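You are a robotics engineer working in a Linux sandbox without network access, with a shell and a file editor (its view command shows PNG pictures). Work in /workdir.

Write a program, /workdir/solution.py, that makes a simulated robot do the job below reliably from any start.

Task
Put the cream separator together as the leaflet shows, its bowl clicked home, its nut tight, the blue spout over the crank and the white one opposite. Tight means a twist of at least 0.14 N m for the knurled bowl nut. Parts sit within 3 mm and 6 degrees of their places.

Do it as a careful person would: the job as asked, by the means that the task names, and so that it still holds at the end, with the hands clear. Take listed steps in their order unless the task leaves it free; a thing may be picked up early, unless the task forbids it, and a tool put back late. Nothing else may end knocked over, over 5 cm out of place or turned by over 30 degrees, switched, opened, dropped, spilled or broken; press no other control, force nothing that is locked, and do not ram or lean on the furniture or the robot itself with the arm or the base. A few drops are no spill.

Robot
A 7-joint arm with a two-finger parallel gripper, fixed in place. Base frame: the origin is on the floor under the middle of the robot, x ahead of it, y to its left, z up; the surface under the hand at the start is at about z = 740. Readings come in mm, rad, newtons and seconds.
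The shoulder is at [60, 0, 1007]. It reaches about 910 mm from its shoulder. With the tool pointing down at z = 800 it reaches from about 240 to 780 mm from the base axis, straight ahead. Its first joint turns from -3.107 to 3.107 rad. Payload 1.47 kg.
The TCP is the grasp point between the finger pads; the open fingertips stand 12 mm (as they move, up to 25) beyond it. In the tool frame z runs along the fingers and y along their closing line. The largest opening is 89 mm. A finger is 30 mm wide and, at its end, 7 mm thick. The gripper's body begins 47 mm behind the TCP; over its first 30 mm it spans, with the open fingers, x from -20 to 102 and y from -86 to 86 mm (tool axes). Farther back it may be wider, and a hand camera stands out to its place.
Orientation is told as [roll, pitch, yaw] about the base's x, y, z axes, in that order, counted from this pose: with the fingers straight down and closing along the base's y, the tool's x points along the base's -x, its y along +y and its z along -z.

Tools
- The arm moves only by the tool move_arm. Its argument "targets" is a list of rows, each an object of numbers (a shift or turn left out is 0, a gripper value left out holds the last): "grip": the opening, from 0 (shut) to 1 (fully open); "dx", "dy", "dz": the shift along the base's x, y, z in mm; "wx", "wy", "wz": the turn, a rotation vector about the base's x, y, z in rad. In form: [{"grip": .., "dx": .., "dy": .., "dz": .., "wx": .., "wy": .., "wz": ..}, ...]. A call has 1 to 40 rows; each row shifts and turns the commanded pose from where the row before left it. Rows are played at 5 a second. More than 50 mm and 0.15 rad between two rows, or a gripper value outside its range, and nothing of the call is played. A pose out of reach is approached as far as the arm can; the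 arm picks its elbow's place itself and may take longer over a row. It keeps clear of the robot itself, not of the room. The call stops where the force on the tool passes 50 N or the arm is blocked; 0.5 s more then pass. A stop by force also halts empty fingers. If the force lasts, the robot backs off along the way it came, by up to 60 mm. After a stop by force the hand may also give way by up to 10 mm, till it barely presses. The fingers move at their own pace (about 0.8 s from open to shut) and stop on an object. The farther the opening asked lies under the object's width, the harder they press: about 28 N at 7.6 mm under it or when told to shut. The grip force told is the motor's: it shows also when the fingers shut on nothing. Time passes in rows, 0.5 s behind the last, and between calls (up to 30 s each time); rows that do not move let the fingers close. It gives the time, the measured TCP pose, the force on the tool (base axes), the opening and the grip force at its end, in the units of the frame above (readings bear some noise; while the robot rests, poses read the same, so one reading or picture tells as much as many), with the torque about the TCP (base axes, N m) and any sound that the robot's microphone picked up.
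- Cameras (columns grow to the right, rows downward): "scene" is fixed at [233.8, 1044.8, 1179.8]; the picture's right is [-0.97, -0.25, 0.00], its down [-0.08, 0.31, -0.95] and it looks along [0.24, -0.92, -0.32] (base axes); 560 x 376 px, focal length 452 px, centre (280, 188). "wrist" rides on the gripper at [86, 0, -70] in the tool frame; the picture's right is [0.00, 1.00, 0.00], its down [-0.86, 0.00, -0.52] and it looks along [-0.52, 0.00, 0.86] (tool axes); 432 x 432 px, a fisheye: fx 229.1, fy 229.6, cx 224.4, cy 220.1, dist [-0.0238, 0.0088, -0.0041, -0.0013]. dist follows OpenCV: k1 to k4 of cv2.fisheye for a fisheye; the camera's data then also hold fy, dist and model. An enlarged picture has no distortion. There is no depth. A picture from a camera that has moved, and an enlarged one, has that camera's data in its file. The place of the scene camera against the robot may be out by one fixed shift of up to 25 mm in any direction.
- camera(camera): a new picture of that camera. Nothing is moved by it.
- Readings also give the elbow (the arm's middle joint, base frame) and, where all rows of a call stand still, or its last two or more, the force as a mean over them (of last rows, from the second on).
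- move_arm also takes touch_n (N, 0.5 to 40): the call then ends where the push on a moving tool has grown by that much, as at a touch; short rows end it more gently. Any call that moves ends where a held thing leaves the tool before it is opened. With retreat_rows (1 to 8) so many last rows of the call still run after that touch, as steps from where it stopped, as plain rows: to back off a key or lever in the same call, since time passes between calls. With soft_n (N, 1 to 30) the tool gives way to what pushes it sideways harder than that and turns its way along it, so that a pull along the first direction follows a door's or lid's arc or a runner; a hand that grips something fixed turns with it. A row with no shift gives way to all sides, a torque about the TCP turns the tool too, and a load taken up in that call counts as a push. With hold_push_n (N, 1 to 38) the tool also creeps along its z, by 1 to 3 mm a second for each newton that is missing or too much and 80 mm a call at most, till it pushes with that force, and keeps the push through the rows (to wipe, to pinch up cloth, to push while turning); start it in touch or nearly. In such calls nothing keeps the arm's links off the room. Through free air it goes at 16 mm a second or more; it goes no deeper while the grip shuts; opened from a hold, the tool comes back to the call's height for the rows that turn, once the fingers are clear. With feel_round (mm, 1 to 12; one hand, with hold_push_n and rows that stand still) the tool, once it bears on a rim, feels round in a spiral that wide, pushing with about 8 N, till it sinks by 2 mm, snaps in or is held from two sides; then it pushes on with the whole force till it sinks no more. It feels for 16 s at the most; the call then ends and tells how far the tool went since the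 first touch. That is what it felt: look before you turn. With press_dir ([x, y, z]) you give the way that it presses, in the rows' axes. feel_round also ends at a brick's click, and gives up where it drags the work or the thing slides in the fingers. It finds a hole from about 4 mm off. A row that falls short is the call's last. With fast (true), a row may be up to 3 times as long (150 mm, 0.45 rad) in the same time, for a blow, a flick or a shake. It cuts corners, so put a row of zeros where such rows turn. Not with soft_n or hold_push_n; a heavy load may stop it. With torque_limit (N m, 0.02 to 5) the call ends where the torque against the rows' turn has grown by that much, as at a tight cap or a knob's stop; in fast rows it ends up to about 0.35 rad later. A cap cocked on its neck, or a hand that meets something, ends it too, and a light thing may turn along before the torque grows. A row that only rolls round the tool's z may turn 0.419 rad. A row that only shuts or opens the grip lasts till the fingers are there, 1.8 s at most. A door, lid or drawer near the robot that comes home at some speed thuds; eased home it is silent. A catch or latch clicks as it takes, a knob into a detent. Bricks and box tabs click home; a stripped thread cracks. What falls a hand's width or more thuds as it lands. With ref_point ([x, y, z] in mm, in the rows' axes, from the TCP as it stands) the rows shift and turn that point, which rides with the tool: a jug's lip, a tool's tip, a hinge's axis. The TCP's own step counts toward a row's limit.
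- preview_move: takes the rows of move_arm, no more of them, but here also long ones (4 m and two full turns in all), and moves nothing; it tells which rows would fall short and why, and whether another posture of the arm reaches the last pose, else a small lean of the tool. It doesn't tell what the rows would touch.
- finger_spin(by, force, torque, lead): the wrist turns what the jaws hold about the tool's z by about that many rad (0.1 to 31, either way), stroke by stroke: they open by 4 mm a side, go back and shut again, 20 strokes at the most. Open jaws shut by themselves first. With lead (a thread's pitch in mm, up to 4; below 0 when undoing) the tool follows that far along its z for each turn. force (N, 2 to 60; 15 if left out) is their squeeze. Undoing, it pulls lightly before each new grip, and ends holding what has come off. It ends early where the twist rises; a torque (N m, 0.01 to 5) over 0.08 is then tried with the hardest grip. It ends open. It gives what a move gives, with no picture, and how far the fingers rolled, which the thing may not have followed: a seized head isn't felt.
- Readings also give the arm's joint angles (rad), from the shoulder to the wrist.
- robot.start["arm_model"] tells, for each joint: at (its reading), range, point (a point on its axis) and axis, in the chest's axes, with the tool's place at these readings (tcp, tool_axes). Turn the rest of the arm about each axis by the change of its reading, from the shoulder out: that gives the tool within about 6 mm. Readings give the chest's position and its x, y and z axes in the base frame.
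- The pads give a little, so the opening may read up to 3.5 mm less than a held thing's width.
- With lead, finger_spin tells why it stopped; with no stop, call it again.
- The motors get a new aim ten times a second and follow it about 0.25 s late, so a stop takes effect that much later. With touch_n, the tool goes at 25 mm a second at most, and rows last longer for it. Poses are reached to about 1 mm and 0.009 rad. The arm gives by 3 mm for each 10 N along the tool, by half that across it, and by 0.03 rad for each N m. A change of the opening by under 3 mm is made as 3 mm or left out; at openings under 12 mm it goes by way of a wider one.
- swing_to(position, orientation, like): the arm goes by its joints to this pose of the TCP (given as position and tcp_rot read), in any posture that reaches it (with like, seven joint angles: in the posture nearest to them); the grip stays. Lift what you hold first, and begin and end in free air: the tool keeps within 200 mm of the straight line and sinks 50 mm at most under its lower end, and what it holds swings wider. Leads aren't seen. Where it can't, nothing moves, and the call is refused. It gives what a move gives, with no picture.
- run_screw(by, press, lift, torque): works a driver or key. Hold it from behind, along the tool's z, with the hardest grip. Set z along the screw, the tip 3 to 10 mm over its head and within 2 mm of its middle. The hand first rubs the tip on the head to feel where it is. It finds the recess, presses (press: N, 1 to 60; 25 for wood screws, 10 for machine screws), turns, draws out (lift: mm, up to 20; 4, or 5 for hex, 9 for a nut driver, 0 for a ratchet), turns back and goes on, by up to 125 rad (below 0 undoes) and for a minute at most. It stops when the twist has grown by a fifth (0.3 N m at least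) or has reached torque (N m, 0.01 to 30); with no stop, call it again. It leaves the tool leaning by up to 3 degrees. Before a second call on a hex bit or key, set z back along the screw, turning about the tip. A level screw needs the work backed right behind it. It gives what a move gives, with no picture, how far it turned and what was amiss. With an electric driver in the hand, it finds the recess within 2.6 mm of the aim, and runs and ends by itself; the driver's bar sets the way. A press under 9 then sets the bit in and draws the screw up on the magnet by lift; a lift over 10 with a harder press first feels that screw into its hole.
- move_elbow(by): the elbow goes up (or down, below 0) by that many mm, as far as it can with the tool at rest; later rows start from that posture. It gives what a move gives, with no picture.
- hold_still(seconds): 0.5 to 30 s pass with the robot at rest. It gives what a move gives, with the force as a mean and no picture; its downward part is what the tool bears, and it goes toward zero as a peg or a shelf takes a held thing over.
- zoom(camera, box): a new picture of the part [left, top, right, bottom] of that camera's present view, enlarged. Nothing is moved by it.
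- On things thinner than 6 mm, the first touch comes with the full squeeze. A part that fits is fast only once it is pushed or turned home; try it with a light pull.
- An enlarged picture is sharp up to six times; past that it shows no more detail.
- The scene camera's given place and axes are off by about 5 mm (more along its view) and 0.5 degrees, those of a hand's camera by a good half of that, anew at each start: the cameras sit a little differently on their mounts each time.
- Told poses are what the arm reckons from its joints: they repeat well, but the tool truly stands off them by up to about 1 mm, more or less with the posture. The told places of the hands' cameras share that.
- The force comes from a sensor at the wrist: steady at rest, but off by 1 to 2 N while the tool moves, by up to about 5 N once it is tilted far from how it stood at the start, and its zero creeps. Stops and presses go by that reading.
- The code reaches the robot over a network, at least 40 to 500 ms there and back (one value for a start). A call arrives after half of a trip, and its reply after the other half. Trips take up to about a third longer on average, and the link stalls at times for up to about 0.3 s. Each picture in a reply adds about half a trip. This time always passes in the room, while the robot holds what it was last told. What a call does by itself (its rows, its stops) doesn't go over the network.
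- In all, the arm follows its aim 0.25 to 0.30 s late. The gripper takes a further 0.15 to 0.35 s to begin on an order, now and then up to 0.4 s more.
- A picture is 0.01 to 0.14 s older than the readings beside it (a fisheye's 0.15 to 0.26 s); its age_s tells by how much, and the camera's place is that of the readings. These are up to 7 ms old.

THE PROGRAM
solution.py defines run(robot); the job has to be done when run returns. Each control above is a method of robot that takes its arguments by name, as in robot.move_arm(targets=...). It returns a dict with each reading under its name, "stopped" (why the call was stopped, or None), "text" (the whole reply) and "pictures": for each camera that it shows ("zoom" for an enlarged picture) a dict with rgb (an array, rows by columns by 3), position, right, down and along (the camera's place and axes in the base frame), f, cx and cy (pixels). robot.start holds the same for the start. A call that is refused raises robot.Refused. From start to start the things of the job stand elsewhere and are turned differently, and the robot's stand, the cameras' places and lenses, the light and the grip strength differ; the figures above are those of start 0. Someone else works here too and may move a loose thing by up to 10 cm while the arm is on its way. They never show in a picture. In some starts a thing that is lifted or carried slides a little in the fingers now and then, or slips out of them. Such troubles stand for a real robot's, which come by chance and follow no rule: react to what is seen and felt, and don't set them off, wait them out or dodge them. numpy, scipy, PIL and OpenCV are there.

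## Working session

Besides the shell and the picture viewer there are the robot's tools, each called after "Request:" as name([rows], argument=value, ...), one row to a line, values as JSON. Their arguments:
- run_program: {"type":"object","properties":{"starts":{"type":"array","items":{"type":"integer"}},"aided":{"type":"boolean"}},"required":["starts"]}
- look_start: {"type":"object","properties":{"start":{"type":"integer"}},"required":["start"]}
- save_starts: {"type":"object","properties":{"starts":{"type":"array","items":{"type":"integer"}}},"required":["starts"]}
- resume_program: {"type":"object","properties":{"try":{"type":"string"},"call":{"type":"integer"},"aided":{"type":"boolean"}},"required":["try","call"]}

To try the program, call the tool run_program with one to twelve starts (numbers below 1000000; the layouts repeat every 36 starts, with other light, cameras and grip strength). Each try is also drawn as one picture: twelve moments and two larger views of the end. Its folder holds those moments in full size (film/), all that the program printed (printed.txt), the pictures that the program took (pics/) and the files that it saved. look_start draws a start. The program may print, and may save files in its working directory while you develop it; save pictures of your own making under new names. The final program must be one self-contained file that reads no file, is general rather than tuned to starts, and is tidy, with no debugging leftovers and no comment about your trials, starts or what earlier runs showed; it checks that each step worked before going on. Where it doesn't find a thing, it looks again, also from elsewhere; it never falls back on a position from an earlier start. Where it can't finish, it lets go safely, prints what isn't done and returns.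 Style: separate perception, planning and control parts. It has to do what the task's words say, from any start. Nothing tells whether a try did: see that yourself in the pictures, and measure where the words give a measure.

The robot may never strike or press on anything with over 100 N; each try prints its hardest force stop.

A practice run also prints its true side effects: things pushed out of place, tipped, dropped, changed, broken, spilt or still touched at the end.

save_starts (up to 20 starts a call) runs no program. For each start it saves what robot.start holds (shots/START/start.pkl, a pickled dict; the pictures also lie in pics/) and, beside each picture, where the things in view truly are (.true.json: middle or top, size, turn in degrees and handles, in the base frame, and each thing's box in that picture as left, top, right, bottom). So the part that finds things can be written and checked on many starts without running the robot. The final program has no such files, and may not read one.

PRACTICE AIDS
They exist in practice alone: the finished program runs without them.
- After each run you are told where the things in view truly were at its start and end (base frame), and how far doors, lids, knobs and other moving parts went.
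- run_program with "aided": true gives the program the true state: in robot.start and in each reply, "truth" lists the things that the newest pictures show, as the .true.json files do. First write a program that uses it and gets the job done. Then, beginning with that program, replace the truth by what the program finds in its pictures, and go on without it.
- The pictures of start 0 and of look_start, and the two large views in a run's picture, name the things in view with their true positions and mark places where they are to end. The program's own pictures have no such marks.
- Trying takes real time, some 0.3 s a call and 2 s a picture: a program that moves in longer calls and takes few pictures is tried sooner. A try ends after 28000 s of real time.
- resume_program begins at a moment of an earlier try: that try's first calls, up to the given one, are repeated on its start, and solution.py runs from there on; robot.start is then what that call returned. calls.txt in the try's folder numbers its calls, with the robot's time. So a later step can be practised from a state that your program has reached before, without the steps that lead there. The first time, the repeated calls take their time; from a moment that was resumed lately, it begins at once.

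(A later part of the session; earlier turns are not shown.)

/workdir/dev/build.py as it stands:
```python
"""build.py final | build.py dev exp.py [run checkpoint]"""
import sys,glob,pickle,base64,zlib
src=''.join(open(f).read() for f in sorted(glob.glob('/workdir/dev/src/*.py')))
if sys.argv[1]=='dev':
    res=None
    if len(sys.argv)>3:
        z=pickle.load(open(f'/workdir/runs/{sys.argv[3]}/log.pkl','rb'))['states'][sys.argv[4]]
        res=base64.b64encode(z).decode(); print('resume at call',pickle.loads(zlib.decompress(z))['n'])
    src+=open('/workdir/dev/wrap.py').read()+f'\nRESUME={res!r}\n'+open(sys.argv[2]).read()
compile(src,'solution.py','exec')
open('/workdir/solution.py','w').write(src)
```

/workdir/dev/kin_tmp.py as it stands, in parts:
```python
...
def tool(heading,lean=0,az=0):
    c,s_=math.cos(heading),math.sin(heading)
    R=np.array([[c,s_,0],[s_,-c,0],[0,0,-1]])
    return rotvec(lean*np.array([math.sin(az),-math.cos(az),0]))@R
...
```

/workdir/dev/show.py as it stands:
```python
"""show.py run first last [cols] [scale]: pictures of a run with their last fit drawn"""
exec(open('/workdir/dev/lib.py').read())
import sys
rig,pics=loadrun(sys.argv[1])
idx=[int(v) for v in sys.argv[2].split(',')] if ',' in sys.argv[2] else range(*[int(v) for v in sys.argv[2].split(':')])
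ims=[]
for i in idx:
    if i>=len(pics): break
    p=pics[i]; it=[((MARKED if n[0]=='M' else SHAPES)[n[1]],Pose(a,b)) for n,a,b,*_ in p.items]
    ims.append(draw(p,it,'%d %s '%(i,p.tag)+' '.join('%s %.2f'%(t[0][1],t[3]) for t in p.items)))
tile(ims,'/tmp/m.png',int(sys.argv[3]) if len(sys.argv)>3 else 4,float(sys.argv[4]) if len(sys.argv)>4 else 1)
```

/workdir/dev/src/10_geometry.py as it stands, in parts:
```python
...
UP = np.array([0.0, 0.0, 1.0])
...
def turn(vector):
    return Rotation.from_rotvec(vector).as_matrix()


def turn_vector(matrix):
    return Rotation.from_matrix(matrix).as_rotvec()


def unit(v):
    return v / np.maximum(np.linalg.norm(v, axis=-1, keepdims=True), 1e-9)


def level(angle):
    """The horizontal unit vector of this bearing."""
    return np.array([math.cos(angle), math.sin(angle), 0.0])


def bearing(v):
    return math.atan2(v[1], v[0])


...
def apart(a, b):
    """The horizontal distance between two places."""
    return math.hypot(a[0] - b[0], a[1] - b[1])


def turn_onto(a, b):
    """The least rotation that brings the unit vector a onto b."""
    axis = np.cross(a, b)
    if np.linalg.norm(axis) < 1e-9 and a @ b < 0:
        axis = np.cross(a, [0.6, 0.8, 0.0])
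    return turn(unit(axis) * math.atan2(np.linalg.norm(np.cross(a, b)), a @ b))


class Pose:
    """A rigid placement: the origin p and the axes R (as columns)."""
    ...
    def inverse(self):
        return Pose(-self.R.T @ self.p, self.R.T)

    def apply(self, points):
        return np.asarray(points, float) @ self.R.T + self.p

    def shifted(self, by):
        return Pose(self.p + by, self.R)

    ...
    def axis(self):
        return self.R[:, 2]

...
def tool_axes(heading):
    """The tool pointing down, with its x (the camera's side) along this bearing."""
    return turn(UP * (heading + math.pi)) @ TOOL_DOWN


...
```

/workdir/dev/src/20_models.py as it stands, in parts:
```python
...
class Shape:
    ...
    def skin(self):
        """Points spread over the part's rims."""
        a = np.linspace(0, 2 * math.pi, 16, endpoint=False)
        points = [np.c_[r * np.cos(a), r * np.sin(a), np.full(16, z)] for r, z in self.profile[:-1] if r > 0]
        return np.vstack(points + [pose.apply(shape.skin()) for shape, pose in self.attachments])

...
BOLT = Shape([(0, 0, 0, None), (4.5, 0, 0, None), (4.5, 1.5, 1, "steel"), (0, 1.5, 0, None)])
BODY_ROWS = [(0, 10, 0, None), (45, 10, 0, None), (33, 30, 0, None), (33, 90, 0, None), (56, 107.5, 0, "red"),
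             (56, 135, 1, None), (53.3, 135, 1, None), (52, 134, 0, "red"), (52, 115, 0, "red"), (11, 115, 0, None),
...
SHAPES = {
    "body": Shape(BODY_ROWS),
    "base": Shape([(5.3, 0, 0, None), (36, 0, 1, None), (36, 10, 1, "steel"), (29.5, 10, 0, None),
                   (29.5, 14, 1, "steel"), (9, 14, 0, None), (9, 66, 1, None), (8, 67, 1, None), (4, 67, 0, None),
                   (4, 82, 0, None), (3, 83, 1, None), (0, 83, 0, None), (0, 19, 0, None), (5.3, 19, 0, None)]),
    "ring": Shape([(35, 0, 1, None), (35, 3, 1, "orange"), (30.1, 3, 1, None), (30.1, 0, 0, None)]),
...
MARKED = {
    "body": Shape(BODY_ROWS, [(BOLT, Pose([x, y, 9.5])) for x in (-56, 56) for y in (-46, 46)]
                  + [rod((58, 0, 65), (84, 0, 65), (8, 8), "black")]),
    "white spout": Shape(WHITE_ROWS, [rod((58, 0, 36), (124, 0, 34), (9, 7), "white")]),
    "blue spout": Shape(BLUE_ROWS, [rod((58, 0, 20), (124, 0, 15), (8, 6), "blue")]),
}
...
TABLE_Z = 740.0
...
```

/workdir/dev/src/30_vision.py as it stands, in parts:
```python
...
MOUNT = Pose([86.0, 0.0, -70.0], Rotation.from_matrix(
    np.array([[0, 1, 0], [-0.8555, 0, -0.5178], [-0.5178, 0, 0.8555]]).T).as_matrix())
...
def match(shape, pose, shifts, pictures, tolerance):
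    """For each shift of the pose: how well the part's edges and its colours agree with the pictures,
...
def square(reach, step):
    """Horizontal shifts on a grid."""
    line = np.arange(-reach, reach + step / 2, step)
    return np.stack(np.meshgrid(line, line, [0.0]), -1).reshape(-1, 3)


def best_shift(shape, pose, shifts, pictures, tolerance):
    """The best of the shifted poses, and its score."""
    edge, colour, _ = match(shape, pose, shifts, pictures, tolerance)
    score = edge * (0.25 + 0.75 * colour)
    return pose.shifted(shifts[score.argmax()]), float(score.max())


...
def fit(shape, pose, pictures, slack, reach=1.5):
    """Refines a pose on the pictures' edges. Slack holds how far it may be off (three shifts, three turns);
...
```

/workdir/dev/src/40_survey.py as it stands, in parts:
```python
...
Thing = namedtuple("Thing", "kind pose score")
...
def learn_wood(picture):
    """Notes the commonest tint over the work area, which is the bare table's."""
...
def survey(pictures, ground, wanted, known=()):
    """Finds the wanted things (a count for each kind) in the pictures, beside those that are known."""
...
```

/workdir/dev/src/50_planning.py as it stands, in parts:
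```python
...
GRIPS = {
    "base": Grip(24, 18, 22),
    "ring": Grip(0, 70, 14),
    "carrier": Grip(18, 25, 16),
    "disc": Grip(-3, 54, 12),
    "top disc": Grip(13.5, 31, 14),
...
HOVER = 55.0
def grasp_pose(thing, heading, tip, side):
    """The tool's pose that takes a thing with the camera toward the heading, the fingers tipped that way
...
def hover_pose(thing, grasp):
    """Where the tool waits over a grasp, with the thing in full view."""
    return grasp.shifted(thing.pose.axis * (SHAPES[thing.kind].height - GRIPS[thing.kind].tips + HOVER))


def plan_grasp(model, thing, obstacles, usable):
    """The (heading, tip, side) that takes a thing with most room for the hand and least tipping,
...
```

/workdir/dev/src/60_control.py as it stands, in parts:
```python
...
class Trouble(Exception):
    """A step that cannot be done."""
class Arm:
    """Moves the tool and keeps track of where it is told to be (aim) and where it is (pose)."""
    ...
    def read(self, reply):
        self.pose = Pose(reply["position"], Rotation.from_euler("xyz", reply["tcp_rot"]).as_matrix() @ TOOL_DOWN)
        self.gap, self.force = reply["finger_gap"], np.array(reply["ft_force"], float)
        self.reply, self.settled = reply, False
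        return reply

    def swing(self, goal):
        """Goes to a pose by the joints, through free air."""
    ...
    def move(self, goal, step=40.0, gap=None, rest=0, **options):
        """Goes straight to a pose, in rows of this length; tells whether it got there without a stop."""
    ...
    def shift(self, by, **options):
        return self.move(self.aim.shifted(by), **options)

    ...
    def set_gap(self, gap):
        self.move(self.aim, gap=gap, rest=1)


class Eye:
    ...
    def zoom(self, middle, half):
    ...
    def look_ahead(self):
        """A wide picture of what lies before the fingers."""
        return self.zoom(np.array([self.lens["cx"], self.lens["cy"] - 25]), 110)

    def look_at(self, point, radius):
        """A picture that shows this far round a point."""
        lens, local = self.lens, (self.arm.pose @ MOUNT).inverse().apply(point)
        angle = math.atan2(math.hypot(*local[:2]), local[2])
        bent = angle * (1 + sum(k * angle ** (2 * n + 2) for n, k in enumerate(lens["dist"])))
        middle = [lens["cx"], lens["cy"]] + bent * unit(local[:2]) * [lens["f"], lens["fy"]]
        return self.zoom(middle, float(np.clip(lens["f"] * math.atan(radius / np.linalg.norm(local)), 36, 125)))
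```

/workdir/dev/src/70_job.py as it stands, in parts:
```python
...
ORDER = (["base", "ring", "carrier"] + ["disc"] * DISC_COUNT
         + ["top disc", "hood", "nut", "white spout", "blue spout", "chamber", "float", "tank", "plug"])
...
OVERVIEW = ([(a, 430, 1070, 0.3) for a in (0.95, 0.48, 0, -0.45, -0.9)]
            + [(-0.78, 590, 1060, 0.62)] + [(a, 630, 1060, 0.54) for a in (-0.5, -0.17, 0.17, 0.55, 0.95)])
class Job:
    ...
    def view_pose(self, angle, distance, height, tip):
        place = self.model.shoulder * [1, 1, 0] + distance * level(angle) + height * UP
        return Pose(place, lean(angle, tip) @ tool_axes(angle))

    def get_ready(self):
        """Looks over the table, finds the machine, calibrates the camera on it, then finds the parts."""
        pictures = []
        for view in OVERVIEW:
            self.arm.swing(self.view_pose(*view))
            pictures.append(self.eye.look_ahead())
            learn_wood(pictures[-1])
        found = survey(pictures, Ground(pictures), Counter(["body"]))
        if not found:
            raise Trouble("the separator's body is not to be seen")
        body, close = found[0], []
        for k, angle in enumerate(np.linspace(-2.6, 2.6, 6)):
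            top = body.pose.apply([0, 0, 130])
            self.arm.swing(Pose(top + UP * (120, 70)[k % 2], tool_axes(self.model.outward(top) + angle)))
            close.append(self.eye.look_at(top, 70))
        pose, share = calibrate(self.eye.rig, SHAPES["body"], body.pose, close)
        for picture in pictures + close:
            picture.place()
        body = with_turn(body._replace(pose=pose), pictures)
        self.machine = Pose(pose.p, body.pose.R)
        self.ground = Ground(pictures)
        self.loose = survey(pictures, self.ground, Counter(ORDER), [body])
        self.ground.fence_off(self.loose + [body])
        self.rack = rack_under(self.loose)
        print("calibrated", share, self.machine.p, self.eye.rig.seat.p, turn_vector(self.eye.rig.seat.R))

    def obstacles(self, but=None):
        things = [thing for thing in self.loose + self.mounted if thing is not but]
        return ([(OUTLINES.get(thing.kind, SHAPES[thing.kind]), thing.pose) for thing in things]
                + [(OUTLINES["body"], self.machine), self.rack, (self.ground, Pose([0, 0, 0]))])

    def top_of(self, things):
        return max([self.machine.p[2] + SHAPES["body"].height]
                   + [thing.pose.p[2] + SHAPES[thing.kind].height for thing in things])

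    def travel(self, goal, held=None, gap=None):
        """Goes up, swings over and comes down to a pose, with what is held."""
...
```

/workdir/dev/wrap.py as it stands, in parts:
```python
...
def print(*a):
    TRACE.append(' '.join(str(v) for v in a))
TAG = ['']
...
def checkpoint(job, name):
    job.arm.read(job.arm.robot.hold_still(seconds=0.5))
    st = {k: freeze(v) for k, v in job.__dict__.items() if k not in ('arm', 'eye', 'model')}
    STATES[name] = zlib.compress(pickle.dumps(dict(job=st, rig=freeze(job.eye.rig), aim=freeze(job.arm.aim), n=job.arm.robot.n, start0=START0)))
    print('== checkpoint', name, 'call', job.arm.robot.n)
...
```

View /tmp/m.png

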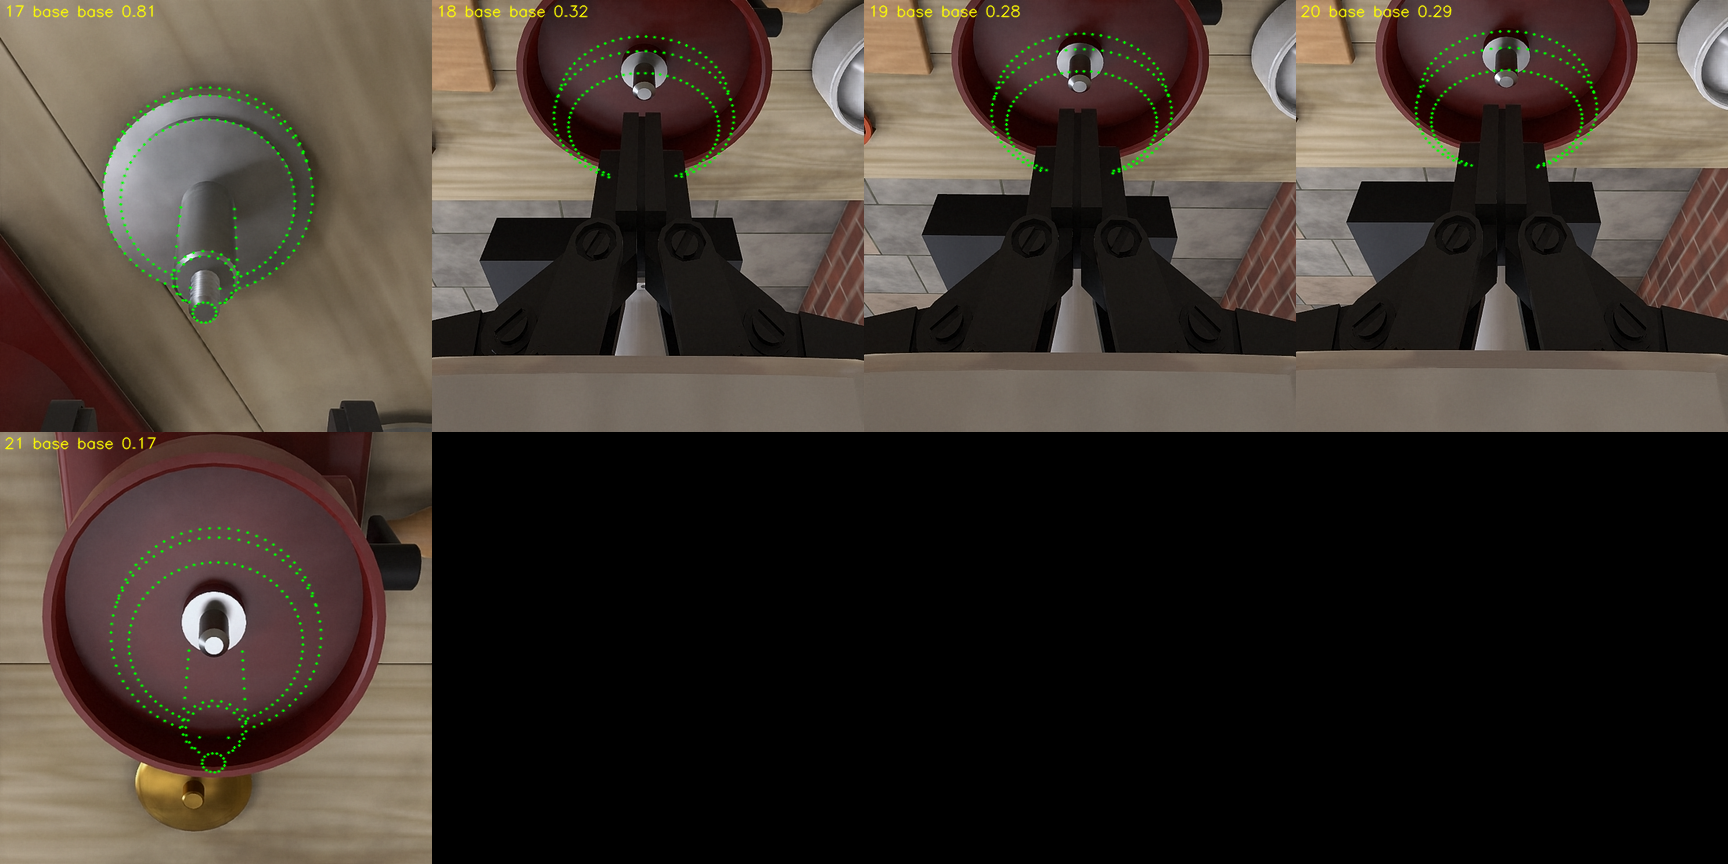

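View /workdir/runs/011_start0/film.png

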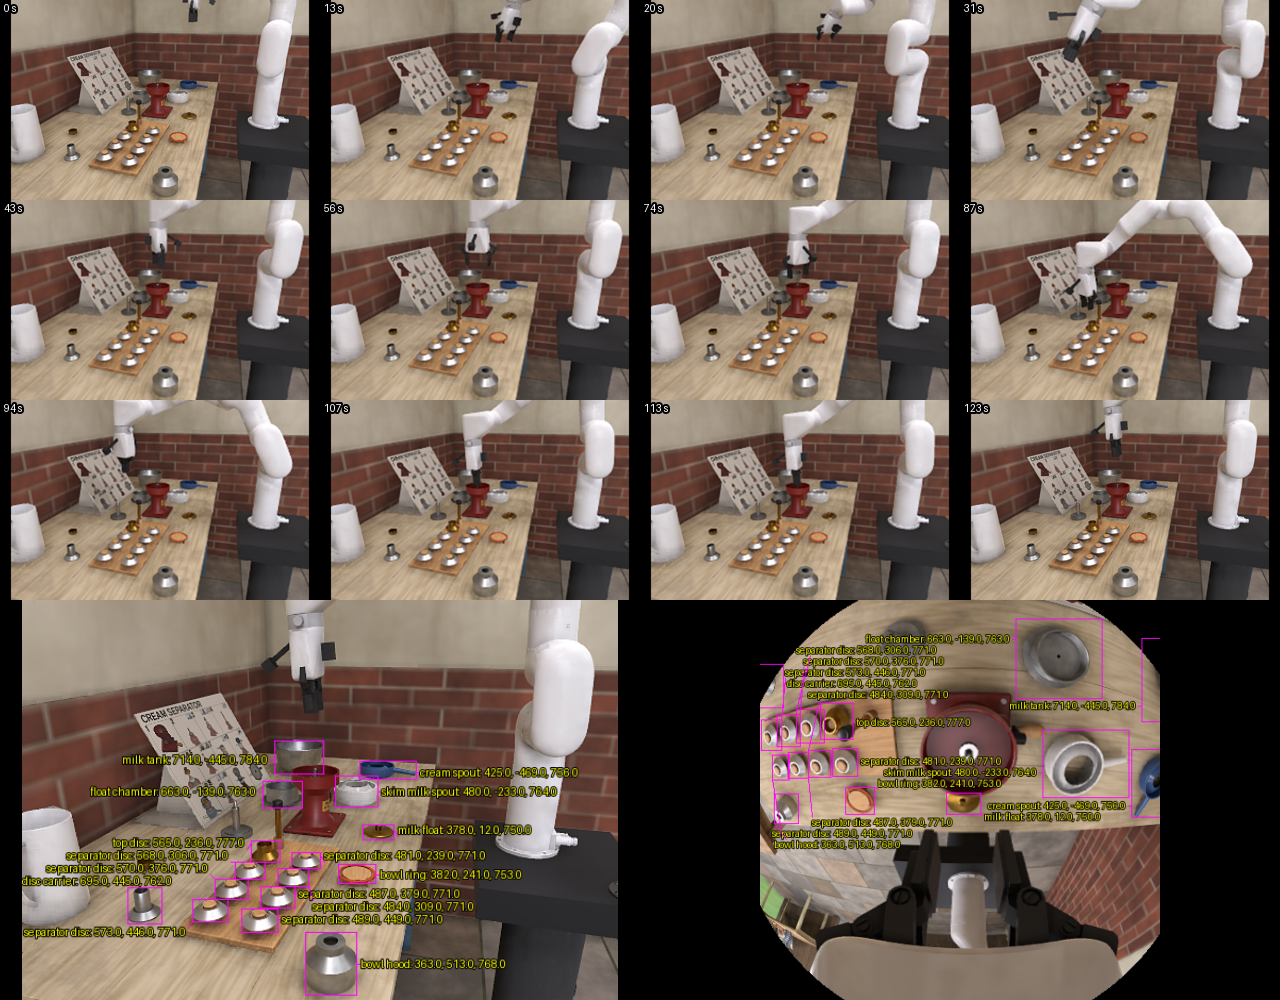

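```bash
cd /workdir
python3 - <<'E'
s=open('dev/src/20_models.py').read()
s=s.replace("BODY_ROWS = [(0, 10, 0, None), (45, 10, 0, None),","BODY_ROWS = [(0, 0, 0, None), (45, 0, 0, None), (45, 10, 0, None),")
open('dev/src/20_models.py','w').write(s)
s=open('dev/src/60_control.py').read()
s=s[:s.index('    def look_at(self')]+'''    def look_at(self, points, margin):
        """A picture that shows these points and so many mm round them, as far as they lie before the camera."""
        lens, local = self.lens, (self.arm.pose @ MOUNT).inverse().apply(points)
        angle = np.arctan2(np.linalg.norm(local[:, :2], axis=1), local[:, 2])[:, None]
        bent = angle * (1 + sum(k * angle ** (2 * n + 2) for n, k in enumerate(lens["dist"])))
        spots = bent * unit(local[:, :2]) * [lens["f"], lens["fy"]]
        border = lens["f"] * margin / np.linalg.norm(local.mean(0))
        low, high = np.maximum(spots.min(0) - border, [-160, -160]), np.minimum(spots.max(0) + border, [160, 75])
        return self.zoom([lens["cx"], lens["cy"]] + (low + high) / 2, np.maximum((high - low) / 2, 36))
'''
s=s.replace("[\"cy\"] - 25]), 110)","[\"cy\"] - 25]), np.array([110, 110]))")
open('dev/src/60_control.py','w').write(s)
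s=open('dev/src/70_job.py').read()
s=s.replace("close.append(self.eye.look_at(top, 70))","rim = body.pose.apply(SHAPES[\"body\"].skin())\n            close.append(self.eye.look_at(rim[rim[:, 2] > TABLE_Z + 110], 12))")
s=s.replace('''        pictures = []
        for view in OVERVIEW:
            self.arm.swing(self.view_pose(*view))
            pictures.append(self.eye.look_ahead())
            learn_wood(pictures[-1])
''','''        pictures = []
        for view in OVERVIEW:
            self.arm.swing(self.view_pose(*view))
            pictures.append(self.eye.look_ahead())
            learn_wood(pictures[-1])
''')
s+='''
    def look_for(self, kind, near):
        """Looks for a part that is not where it was: from over that place first, then over the whole table."""
        outward, distance = self.model.outward(near), apart(near, self.model.shoulder)
        local = [(outward + side, float(np.clip(distance - 190, 330, 630)), 1070, 0.3 + 0.24 * (distance > 700))
                 for side in (-0.1, 0.1)]
        for views in (local, OVERVIEW):
            pictures = []
            for view in views:
                self.travel(self.view_pose(*view), gap=Arm.OPENING)
                pictures.append(self.eye.look_ahead())
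            self.loose = [thing for thing in self.loose if not is_gone(thing, pictures)]
            missing = Counter(ORDER) - Counter(thing.kind for thing in self.loose + self.mounted)
            self.loose += survey(pictures, self.ground, missing, self.loose + [Thing("body", self.machine, 1)])
            if any(thing.kind == kind for thing in self.loose):
                return
        raise Trouble(f"the {kind} is not to be seen")
'''
open('dev/src/70_job.py','w').write(s)
s=open('dev/src/40_survey.py').read()
s+='''

def is_gone(thing, pictures):
    """Whether the pictures show a thing's place without it."""
    edge, _, count = match(SHAPES[thing.kind], thing.pose, square(3, 1.0), pictures, 1.0)
    return count.max() > 0.7 and edge.max() < 0.5 * min(thing.score, 0.4)
'''
open('dev/src/40_survey.py','w').write(s)
E
cat > dev/exp1.py <<'E'
def desc(p): return '%s tilt %.1f (%.3f %.3f) yaw %.1f'%(p.p,math.degrees(p.tilt),p.axis[0],p.axis[1],math.degrees(bearing(p.R[:,0])))
def xsee(job,thing):
    kind=thing.kind; sh=MARKED.get(kind,SHAPES[kind])
    pic=job.eye.look_at(thing.pose.apply(sh.skin()),12)
    pose,sc=best_shift(sh,thing.pose,square(8,1.0),[pic],0.7)
    p3,share=fit(sh,pose,[pic],[2,2,2,0,0,0.05*(kind in MARKED)])
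    pose,share=fit(sh,pose,[pic],[2,2,0,0,0,0.05*(kind in MARKED)])
    print('seen',desc(pose),'free',p3.p,'was',thing.pose.p,'%.2f %.2f'%(sc,share))
    return thing._replace(pose=pose) if share>0.5 and sc>0.15 else None
def xpick(job,kind,squeeze=0):
    arm,eye=job.arm,job.eye; TAG[0]=kind; grip=GRIPS[kind]
    for attempt in range(3):
        thing=min([t for t in job.loose if t.kind==kind],key=lambda t:apart(t.pose.p,job.machine.p))
        choice,room=plan_grasp(job.model,thing,job.obstacles(thing),lambda p:True)
        print('--',kind,'choice',np.array(choice),'room %.1f'%room)
        job.loose.remove(thing); old=thing
        job.travel(hover_pose(thing,grasp_pose(thing,*choice)),gap=grip.width+grip.spare)
        thing=xsee(job,thing)
        if thing:
            g=grasp_pose(thing,*choice)
            arm.move(hover_pose(thing,g).shifted(-UP*(HOVER-12)))
            ok=arm.move(g,step=5,touch_n=4)
            thing=xsee(job,thing)
            if thing and ok: break
            arm.move(hover_pose(old,g))
        job.look_for(kind,old.pose.p)
    arm.set_gap(squeeze)
    assert arm.gap>0.5
    held=Thing(kind,arm.pose.inverse()@thing.pose,1)
    arm.shift(UP*20,step=7); arm.shift(UP*50)
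    return held
def xinhand(job,held):
    arm,eye=job.arm,job.eye; sh=MARKED.get(held.kind,SHAPES[held.kind])
    pic=eye.look_at((arm.pose@held.pose).apply(sh.skin()),8)
    exp=pic.tool@held.pose
    pose,share=fit(sh,exp,[pic],[2,2,2,0.05,0.05,0.05*(held.kind in MARKED)],2.5)
    new=pic.tool.inverse()@pose
    print('in hand',held.pose.p,'->',new.p,'turn',turn_vector(new.R@held.pose.R.T)*57.3,'share %.2f'%share,'world',desc(pose),'tool-told',pic.tool.p-arm.pose.p)
    assert share>0.4
    return held._replace(pose=new),pose
def xover(job,held,yaw=None,above=15):
    arm=job.arm; z=job.top_of(job.mounted)+above
    def goal(held):
        if yaw is None:
            R=tool_axes(job.model.outward(job.machine.p))@held.pose.R; R=turn_onto(R[:,2],UP)@R
        else: R=job.machine.R@turn(UP*yaw)
        return Pose([*job.machine.p[:2],z],R)@held.pose.inverse()
    job.travel(goal(held),held)
    for k in range(3):
        held,pose=xinhand(job,held)
        err=job.machine.p-pose.p; err[2]=0
        print('err',err)
        if np.linalg.norm(err)<0.4 and pose.tilt<0.015: break
        want=Pose([*job.machine.p[:2],pose.p[2]],turn_onto(pose.axis,UP)@pose.R if yaw is None else job.machine.R@turn(UP*yaw))
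        if k<2: arm.move(want@pose.inverse()@arm.aim)
    job.held=held
    return held
def foot(job,held): return (job.arm.pose@held.pose).p[2]-740
def xdown(job,held,z,touch,step=3,**kw):
    arm=job.arm
    ok=arm.shift(-UP*((arm.aim@held.pose).p[2]-740-z),step=step,touch_n=touch,**kw)
    print('foot %.1f'%foot(job,held)); return ok
def xleave(job,held,rise=50):
    arm,eye=job.arm,job.eye; kind=held.kind; grip=GRIPS[kind]; pose=arm.pose@held.pose; s0=SHAPES[kind]; sh=MARKED.get(kind,s0)
    arm.set_gap(grip.width+grip.spare*0.7); arm.shift(UP*(s0.height-grip.tips+rise))
    pic=eye.look_at(pose.apply(sh.skin()),15)
    pose=Pose([*job.machine.p[:2],pose.p[2]],turn_onto(pose.axis,UP)@pose.R)
    pose,sc=best_shift(sh,pose,np.arange(-12,6,0.5)[:,None]*UP,[pic],0.5)
    pose,share=fit(sh,pose,[pic],[1,1,2,0.03,0.03,0.05*(kind in MARKED)],0.8)
    print('! seated',kind,desc(Pose(pose.p-job.machine.p,job.machine.R.T@pose.R)),'%.2f %.2f'%(sc,share))
    job.mounted.append(Thing(kind,pose,share))
E
cat dev/exp1.py > /tmp/e.py; cat >> /tmp/e.py <<'E'
def experiment(job):
    job.get_ready()
    for t in job.loose: print(t.kind,desc(t.pose),'%.2f'%t.score)
    checkpoint(job,'ready')
    held=xpick(job,'base'); held=xover(job,held); arm=job.arm
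    checkpoint(job,'over')
    xdown(job,held,118,4)
    for k in range(10):
        arm.shift(-UP*1); print('foot %.1f'%foot(job,held))
        if arm.force[2]>30: break
    arm.shift(UP*arm.force[2]*0.3)
    xinhand(job,held)
    arm.shift(UP*6,step=1.5,touch_n=10);print('foot %.1f'%foot(job,held))
    xdown(job,held,118,3)
    xleave(job,held)
    checkpoint(job,'base')
E
python3 dev/build.py dev /tmp/e.py
```

```text
(no output)
```

Request:
run_program(starts=[0])

```text
start 0: the program ran to its end; ended at 125 s after 69 calls; force stops 0; side effects: none; picture: runs/012_start0/film.png
truly, at the start (base frame, mm): bowl ring middle [382.0, 241.0, 753.0], turned -85.0 degrees; disc carrier middle [695.0, 445.0, 762.0], turned 166.0 degrees; separator disc middle [489.0, 449.0, 771.0], turned -92.0 degrees; separator disc middle [487.0, 379.0, 771.0], turned -92.0 degrees; separator disc middle [484.0, 309.0, 771.0], turned -92.0 degrees; separator disc middle [481.0, 239.0, 771.0], turned -92.0 degrees; separator disc middle [573.0, 446.0, 771.0], turned -92.0 degrees; separator disc middle [570.0, 376.0, 771.0], turned -92.0 degrees; separator disc middle [568.0, 306.0, 771.0], turned -92.0 degrees; top disc middle [565.0, 236.0, 777.0], turned -92.0 degrees; bowl hood middle [363.0, 513.0, 768.0], turned -34.0 degrees; skim milk spout middle [480.0, -233.0, 764.0], turned 102.0 degrees; cream spout middle [425.0, -469.0, 756.0], turned 175.0 degrees; float chamber middle [663.0, -139.0, 763.0], turned -8.0 degrees; milk float middle [378.0, 12.0, 750.0], turned 79.0 degrees; milk tank middle [714.0, -445.0, 784.0], turned 153.0 degrees
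truly, at the end (base frame, mm): bowl ring middle [382.0, 241.0, 753.0], turned -85.0 degrees; disc carrier middle [695.0, 445.0, 762.0], turned 166.0 degrees; separator disc middle [489.0, 449.0, 771.0], turned -92.0 degrees; separator disc middle [487.0, 379.0, 771.0], turned -92.0 degrees; separator disc middle [484.0, 309.0, 771.0], turned -92.0 degrees; separator disc middle [481.0, 239.0, 771.0], turned -92.0 degrees; separator disc middle [573.0, 446.0, 771.0], turned -92.0 degrees; separator disc middle [570.0, 376.0, 771.0], turned -92.0 degrees; separator disc middle [568.0, 306.0, 771.0], turned -92.0 degrees; top disc middle [565.0, 236.0, 777.0], turned -92.0 degrees; bowl hood middle [363.0, 513.0, 768.0], turned -34.0 degrees; skim milk spout middle [480.0, -233.0, 764.0], turned 102.0 degrees; cream spout middle [425.0, -469.0, 756.0], turned 175.0 degrees; float chamber middle [663.0, -139.0, 763.0], turned -8.0 degrees; milk float middle [378.0, 12.0, 750.0], turned 79.0 degrees; milk tank middle [714.0, -445.0, 784.0], turned 153.0 degrees
! seated base [  0.58  -0.07 124.18] tilt 0.1 (0.000 -0.001) yaw 29.3 0.69 0.88
```

```bash
cd /workdir; sed -n '/^calibrated/,$p' runs/012_start0/trace.txt | grep -v 'yaw 0.0 0' | cut -c1-260; python3 dev/show.py 012 17:30
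```

```text
calibrated 0.9299445516039551 [530.01   0.54 740.  ] [ 0.78 -1.79 -0.55] [ 0. -0. -0.]
white spout [ 472.89 -198.75  740.  ] tilt 0.0 (0.000 0.000) yaw -77.9 0.56
blue spout [ 459.62 -471.44  740.  ] tilt 0.0 (0.000 0.000) yaw 175.4 0.55
 #35 hold_ {'seconds': 0.5} t72 [527.5, -0.9, 940.3] F [0.1, 0.1, 0.0] T [-0.01, 0.01, 0.0] gap 88.8 0.1 mean force: [0.02, 0.08, 0.02]
== checkpoint ready call 35
-- base choice [1.07 0.   0.  ] room 24.8
 #36 move_ {'d': [0.0, 0.0, 0.0], 'g': 40.0} t74 [527.5, -0.9, 940.3] F [0.0, 0.1, 0.0] T [-0.02, 0.0, 0.0] gap 40.0 0.1 mean force: [0.02, 0.08, 0.02]
 #37 swing {} t77 [662.9, 40.1, 932.2] F [0.0, 0.1, -0.6] T [-0.01, 0.0, -0.01] gap 40.0 0.0 
 #38 move_ {'d': [0.0, 0.0, -30.1]} t79 [663.3, 39.7, 902.7] F [0.0, 0.0, 0.1] T [0.0, -0.01, 0.0] gap 40.0 0.0 
 #39 picture 17
seen [663.41  40.56 740.  ] tilt 0.0 (0.000 0.000) yaw 0.0 free [663.45  40.64 740.25] was [663.  40. 740.] 0.51 0.83
 #40 move_ {'d': [0.4, 0.6, -43.0]} t81 [663.7, 40.9, 859.7] F [0.1, 0.1, -0.3] T [-0.02, 0.0, -0.01] gap 40.0 0.1 
 #41 move_ {'touch_n': 4, 'd': [0.0, 0.0, -71.0]} t85 [663.6, 40.5, 789.2] F [0.0, 0.0, -0.2] T [0.0, 0.0, 0.0] gap 40.0 0.0 
 #42 picture 18
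seen [663.36  40.53 740.  ] tilt 0.0 (0.000 0.000) yaw 0.0 free [663.43  40.64 740.27] was [663.41  40.56 740.  ] 0.35 0.77
 #43 move_ {'d': [0.0, 0.0, 0.0], 'g': 0.0} t88 [663.5, 40.6, 789.4] F [-0.1, 0.2, -0.1] T [0.03, 0.02, -0.01] gap 17.7 28.5 mean force: [-0.03, 0.16, -0.1]
 #44 move_ {'d': [0.0, 0.0, 20.0]} t89 [663.4, 40.2, 809.4] F [-0.1, 0.1, -2.0] T [-0.02, -0.03, -0.01] gap 17.7 28.1 
 #45 move_ {'d': [0.0, 0.0, 50.0]} t91 [663.0, 40.4, 859.3] F [0.0, -0.1, -2.2] T [0.01, 0.0, 0.0] gap 17.7 28.2 
 #46 move_ {'d': [0.0, 0.0, 111.4]} t92 [663.3, 40.8, 970.9] F [0.0, 0.1, -1.9] T [-0.02, -0.02, 0.0] gap 17.7 28.0 
 #47 swing {} t95 [529.5, 0.2, 970.4] F [-0.1, 0.1, -2.0] T [-0.04, -0.02, 0.0] gap 17.7 27.9 
 #48 move_ {'d': [0.0, 0.0, -25.0]} t96 [530.7, 0.9, 945.5] F [-0.2, 0.1, -1.9] T [-0.03, -0.02, 0.01] gap 17.7 27.9 
 #49 picture 19
in hand [-0.13 -0.08 49.4 ] -> [-0.25 -0.03 48.59] turn [-0.02  0.02  0.  ] share 0.81 world [530.23   0.73 896.58] tilt 0.1 (0.000 0.001) yaw -60.7 tool-told [-0.2  -0.15 -0.33]
err [-0.22 -0.2   0.  ]
 #50 hold_ {'seconds': 0.5} t98 [530.4, 0.8, 945.4] F [-0.1, 0.0, -2.0] T [-0.01, -0.02, 0.0] gap 17.7 28.2 mean force: [-0.07, -0.01, -2.0]
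== checkpoint over call 50
 #51 move_ {'touch_n': 4, 'd': [0.0, 0.0, -38.8]} t102 [530.2, 0.6, 913.6] F [0.2, -0.1, -1.7] T [0.0, 0.03, 0.0] gap 17.7 27.9 stopped in row 13: TOUCH
foot 125.0
 #52 move_ {'d': [0.0, 0.0, -1.0]} t103 [530.5, 0.6, 913.6] F [0.2, 0.0, -0.8] T [0.0, 0.0, 0.0] gap 17.7 28.2 
foot 125.0
 #53 move_ {'d': [0.0, 0.0, -1.0]} t104 [530.5, 0.6, 913.5] F [-0.7, -0.1, 2.2] T [0.03, 0.0, 0.0] gap 17.7 28.0 
foot 124.9
 #54 move_ {'d': [0.0, 0.0, -1.0]} t105 [530.5, 0.6, 913.5] F [-1.2, 0.1, 4.4] T [0.0, 0.03, 0.0] gap 17.7 28.5 
foot 124.9
 #55 move_ {'d': [0.0, 0.0, -1.0]} t106 [530.6, 0.6, 913.4] F [-2.0, -0.1, 6.1] T [0.02, 0.06, 0.0] gap 17.7 27.5 
foot 124.8
 #56 move_ {'d': [0.0, 0.0, -1.0]} t108 [530.6, 0.6, 913.4] F [-3.0, 0.0, 7.9] T [0.0, 0.11, 0.0] gap 17.7 27.8 
foot 124.8
 #57 move_ {'d': [0.0, 0.0, -1.0]} t109 [530.6, 0.6, 913.4] F [-3.9, -0.1, 9.8] T [0.01, 0.14, 0.0] gap 17.7 27.7 
foot 124.8
 #58 move_ {'d': [0.0, 0.0, -1.0]} t110 [530.5, 0.6, 913.4] F [-2.7, 0.4, 10.7] T [0.0, 0.14, 0.0] gap 17.7 28.0 
foot 124.8
 #59 move_ {'d': [0.0, 0.0, -1.0]} t111 [530.6, 0.6, 913.4] F [-5.7, 0.0, 13.3] T [0.0, 0.17, 0.01] gap 17.7 28.1 
foot 124.8
 #60 move_ {'d': [0.0, 0.0, -1.0]} t112 [530.5, 0.6, 913.3] F [-4.7, 0.3, 14.1] T [0.01, 0.17, 0.01] gap 17.7 28.0 
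foot 124.7
 #61 move_ {'d': [0.0, 0.0, -1.0]} t114 [530.6, 0.6, 913.3] F [-7.5, -0.1, 16.6] T [0.01, 0.22, 0.02] gap 17.7 28.3 
foot 124.7
 #62 move_ {'d': [0.0, 0.0, 5.0]} t115 [530.5, 0.6, 913.4] F [-1.5, 0.4, 7.3] T [0.01, 0.01, 0.0] gap 17.7 27.8 
 #63 picture 20
in hand [-0.25 -0.03 48.59] -> [-0.48 -0.08 48.57] turn [ 0.05 -0.44  0.  ] share 0.84 world [530.48   0.53 864.58] tilt 0.2 (0.003 -0.001) yaw -60.7 tool-told [ 0.25 -0.16 -0.25]
 #64 move_ {'touch_n': 10, 'd': [0.0, 0.0, 6.0]} t117 [529.8, 0.5, 913.6] F [0.5, 0.1, -1.3] T [0.0, -0.03, 0.0] gap 17.7 28.3 
foot 125.0
 #65 move_ {'touch_n': 3, 'd': [0.0, 0.0, -8.0]} t119 [530.3, 0.5, 913.7] F [0.2, 0.0, -1.5] T [-0.01, 0.03, 0.0] gap 17.7 27.8 stopped in row 3: TOUCH
foot 125.1
 #66 move_ {'d': [0.0, 0.0, 0.0], 'g': 33.4} t121 [530.5, 0.5, 913.7] F [0.1, 0.0, -0.1] T [-0.01, 0.02, 0.0] gap 34.0 0.1 mean force: [0.13, 0.02, -0.48]
 #67 move_ {'d': [0.0, 0.0, 109.0]} t122 [530.2, 0.6, 1022.5] F [-0.1, 0.0, -0.3] T [-0.01, -0.01, 0.0] gap 34.0 0.0 
 #68 picture 21
! seated base [  0.58  -0.07 124.18] tilt 0.1 (0.000 -0.001) yaw 29.3 0.69 0.88
 #69 hold_ {'seconds': 0.5} t124 [530.3, 0.7, 1022.2] F [0.1, -0.1, -0.2] T [0.01, 0.01, 0.0] gap 34.0 0.2 mean force: [0.02, -0.11, -0.17]
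== checkpoint base call 69
```

View /tmp/m.png

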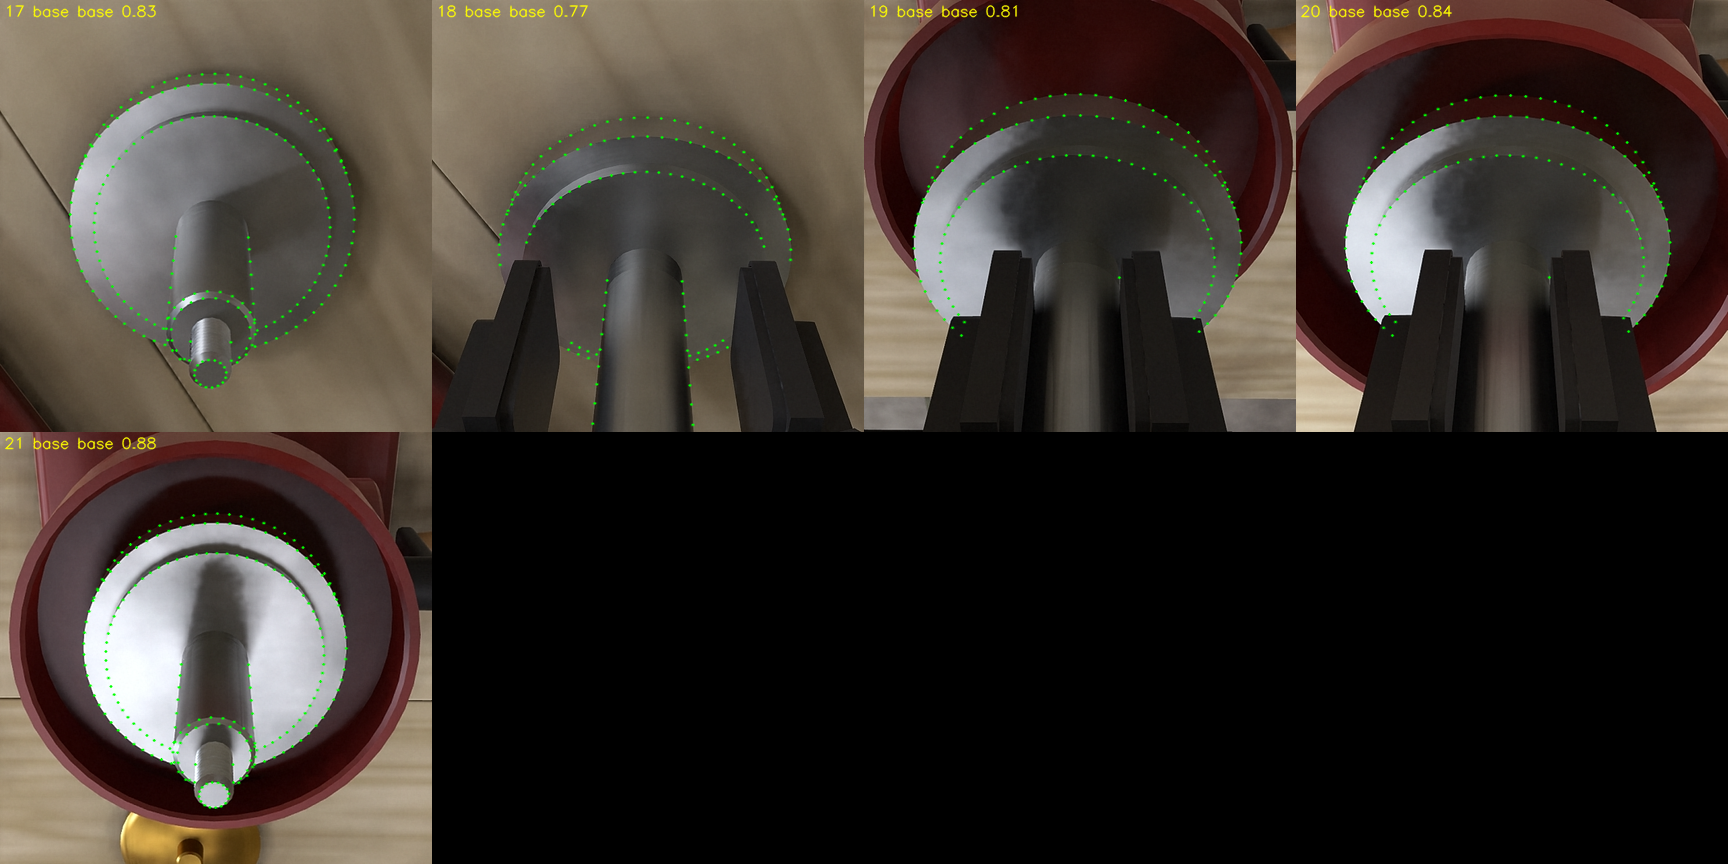

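```bash
cd /workdir; cat dev/exp1.py > /tmp/e.py; cat >> /tmp/e.py <<'E'
def experiment(job):
    arm=job.arm; held=job.held
    xdown(job,held,118,4)
    for f in (15,22,29,36):
        arm.move(arm.aim,rest=8,hold_push_n=f); print('foot %.1f'%foot(job,held), arm.reply['text'])
        if 'click' in arm.reply['text']: break
    xinhand(job,held)
    arm.shift(UP*20,step=2,touch_n=arm.force[2]+10);print('foot %.1f'%foot(job,held))
    xdown(job,held,118,3)
    xleave(job,held)
    checkpoint(job,'base')
E
python3 dev/build.py dev /tmp/e.py 012_start0 over
```

```text
resume at call 50
```

Request:
resume_program(try="012_start0", call=50)

```text
start 0: the program ran to its end; ended at 114 s after 7 calls; force stops 0; side effects: sep bowl is still touched; picture: runs/013_start0/film.png
truly, at the start (base frame, mm): bowl ring middle [382.0, 241.0, 753.0], turned -85.0 degrees; disc carrier middle [695.0, 445.0, 762.0], turned 166.0 degrees; separator disc middle [489.0, 449.0, 771.0], turned -92.0 degrees; separator disc middle [487.0, 379.0, 771.0], turned -92.0 degrees; separator disc middle [484.0, 309.0, 771.0], turned -92.0 degrees; separator disc middle [481.0, 239.0, 771.0], turned -92.0 degrees; separator disc middle [573.0, 446.0, 771.0], turned -92.0 degrees; separator disc middle [570.0, 376.0, 771.0], turned -92.0 degrees; separator disc middle [568.0, 306.0, 771.0], turned -92.0 degrees; top disc middle [565.0, 236.0, 777.0], turned -92.0 degrees; bowl hood middle [363.0, 513.0, 768.0], turned -34.0 degrees; skim milk spout middle [480.0, -233.0, 764.0], turned 102.0 degrees; cream spout middle [425.0, -469.0, 756.0], turned 175.0 degrees; float chamber middle [663.0, -139.0, 763.0], turned -8.0 degrees; milk float middle [378.0, 12.0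, 750.0], turned 79.0 degrees; milk tank middle [714.0, -445.0, 784.0], turned 153.0 degrees
truly, at the end (base frame, mm): bowl ring middle [382.0, 241.0, 753.0], turned -85.0 degrees; disc carrier middle [695.0, 445.0, 762.0], turned 166.0 degrees; separator disc middle [489.0, 449.0, 771.0], turned -92.0 degrees; separator disc middle [487.0, 379.0, 771.0], turned -92.0 degrees; separator disc middle [484.0, 309.0, 771.0], turned -92.0 degrees; separator disc middle [481.0, 239.0, 771.0], turned -92.0 degrees; separator disc middle [573.0, 446.0, 771.0], turned -92.0 degrees; separator disc middle [570.0, 376.0, 771.0], turned -92.0 degrees; separator disc middle [568.0, 306.0, 771.0], turned -92.0 degrees; top disc middle [565.0, 236.0, 777.0], turned -92.0 degrees; bowl hood middle [363.0, 513.0, 768.0], turned -34.0 degrees; skim milk spout middle [480.0, -233.0, 764.0], turned 102.0 degrees; cream spout middle [425.0, -469.0, 756.0], turned 175.0 degrees; float chamber middle [663.0, -139.0, 763.0], turned -8.0 degrees; milk float middle [378.0, 12.0, 750.0], turned 79.0 degrees; milk tank middle [714.0, -445.0, 784.0], turned 153.0 degrees
Traceback (most recent call last):
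  File "solution.py", line 1145, in run
    experiment(job)
    ~~~~~~~~~~^^^^^
  File "solution.py", line 1231, in experiment
    arm.shift(UP*20,step=2,touch_n=arm
```

```bash
cd /workdir; ls runs | tail -2; cat runs/013*/trace.txt | grep -v '^joint\|^elbow\|^chest\|^tcp_rot\|^position\|^ft_force\|^torque\|^finger_gap\|^grasp_f' | cut -c1-360
```

```text
012_start0
013_start0
 #51 move_ {'touch_n': 4, 'd': [0.0, 0.0, -38.8]} t102 [530.1, 0.6, 913.8] F [0.0, 0.0, -1.9] T [-0.01, -0.01, 0.0] gap 17.7 27.7 stopped in row 13: TOUCH
foot 125.2
 #52 move_ {'hold_push_n': 15, 'd': [0.0, 0.0, 0.0]} t104 [530.8, 0.6, 913.2] F [-5.9, 0.3, 12.9] T [0.01, 0.17, 0.0] gap 17.7 27.8 mean force: [-6.16, 0.17, 12.07]
foot 124.6 time: 104.5
mean force: [-6.16, 0.17, 12.07]
 #53 move_ {'hold_push_n': 22, 'd': [0.0, 0.0, 0.0]} t107 [532.1, 0.7, 909.7] F [-6.3, -0.7, 18.0] T [-0.02, 0.15, 0.04] gap 17.7 28.1 mean force: [-8.1, -0.07, 17.78]
foot 121.1 time: 107.3
mean force: [-8.1, -0.07, 17.78]
 #54 move_ {'hold_push_n': 29, 'd': [0.0, 0.0, 0.0]} t110 [531.9, 0.5, 908.1] F [-11.5, -0.7, 27.2] T [-0.02, 0.33, 0.07] gap 17.7 27.9 mean force: [-10.93, -0.73, 25.7] | heard: snap
foot 119.5 time: 110.1
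mean force: [-10.93, -0.73, 25.7]
heard: snap
 #55 move_ {'hold_push_n': 36, 'd': [0.0, 0.0, 0.0]} t113 [531.9, 0.5, 908.0] F [-15.2, -0.8, 34.3] T [0.01, 0.42, 0.09] gap 17.7 27.9 mean force: [-14.87, -0.78, 33.56]
foot 119.4 time: 112.8
mean force: [-14.87, -0.78, 33.56]
 #56 picture 0
in hand [-0.25 -0.03 48.59] -> [-2.71 -0.11 44.85] turn [-0.72 -5.13 -0.01] share 0.49 world [529.95   0.51 862.74] tilt 4.6 (0.078 0.013) yaw -60.6 tool-told [ 0.28 -0.1  -0.38]
Traceback (most recent call last):
  File "solution.py", line 1145, in run
    experiment(job)
    ~~~~~~~~~~^^^^^
  File "solution.py", line 1231, in experiment
    arm.shift(UP*20,step=2,touch_n=arm.force[2]+10);print('foot %.1f'%foot(job,held))
    ~~~~~~~~~^^^^^^^^^^^^^^^^^^^^^^^^^^^^^^^^^^^^^^
  File "solution.py", line 929, in shift
    return self.move(self.aim.shifted(by), **options)
           ~~~~~~~~~^^^^^^^^^^^^^^^^^^^^^^^^^^^^^^^^^
  File "solution.py", line 918, in move
    reply = self.read(self.robot.move_arm(targets=[row] * count + [{"dz": 0.0}] * rest, **options))
                      ~~~~~~~~~~~~~~~~~~~^^^^^^^^^^^^^^^^^^^^^^^^^^^^^^^^^^^^^^^^^^^^^^^^^^^^^^^^^
  File "solution.py", line 1080, in call
    r = f(**kw)
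Refused: 44.3 is not a number from 0.5 to 40
```

```bash
cd /workdir
cat dev/exp1.py > /tmp/e.py; cat >> /tmp/e.py <<'E'
def experiment(job):
    arm=job.arm; held=job.held
    xdown(job,held,118,4)
    out=level(job.model.outward(job.machine.p))
    arm.shift(-UP*28-out*3,step=2,touch_n=33); print('foot %.1f'%foot(job,held))
    arm.shift(UP*8,step=1,touch_n=6);print('foot %.1f'%foot(job,held))
    xleave(job,held)
    checkpoint(job,'base')
    held=xpick(job,'ring',67); held=xover(job,held)
    checkpoint(job,'ring over')
    xdown(job,held,130,3); xleave(job,held,90)
    checkpoint(job,'ring')
    held=xpick(job,'carrier'); held=xover(job,held)
    xdown(job,held,130,4); xleave(job,held,70)
    checkpoint(job,'carrier')
    for k in range(2):
        held=xpick(job,'disc'); held=xover(job,held)
        xdown(job,held,130,4); xleave(job,held,90)
        checkpoint(job,'disc%d'%k)
E
python3 dev/build.py dev /tmp/e.py 012_start0 over
cat > dev/tr.sh <<'E'
#!/bin/bash
# tr.sh run : compact trace
cat /workdir/runs/$1*/trace.txt | grep -v 'yaw 0.0 0\.[0-9]*$' | sed -e "s/ mean force: \[[^]]*\]//" -e "s/ T \[[^]]*\]//" -e "s/'//g" -e 's/move_ //' -e 's/tilt 0.0 (0.000 0.000) yaw 0.0 //' -e 's/stopped in row [0-9]*: //'| cut -c1-${2:-240}
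E
chmod +x dev/tr.sh
```

```text
resume at call 50
```

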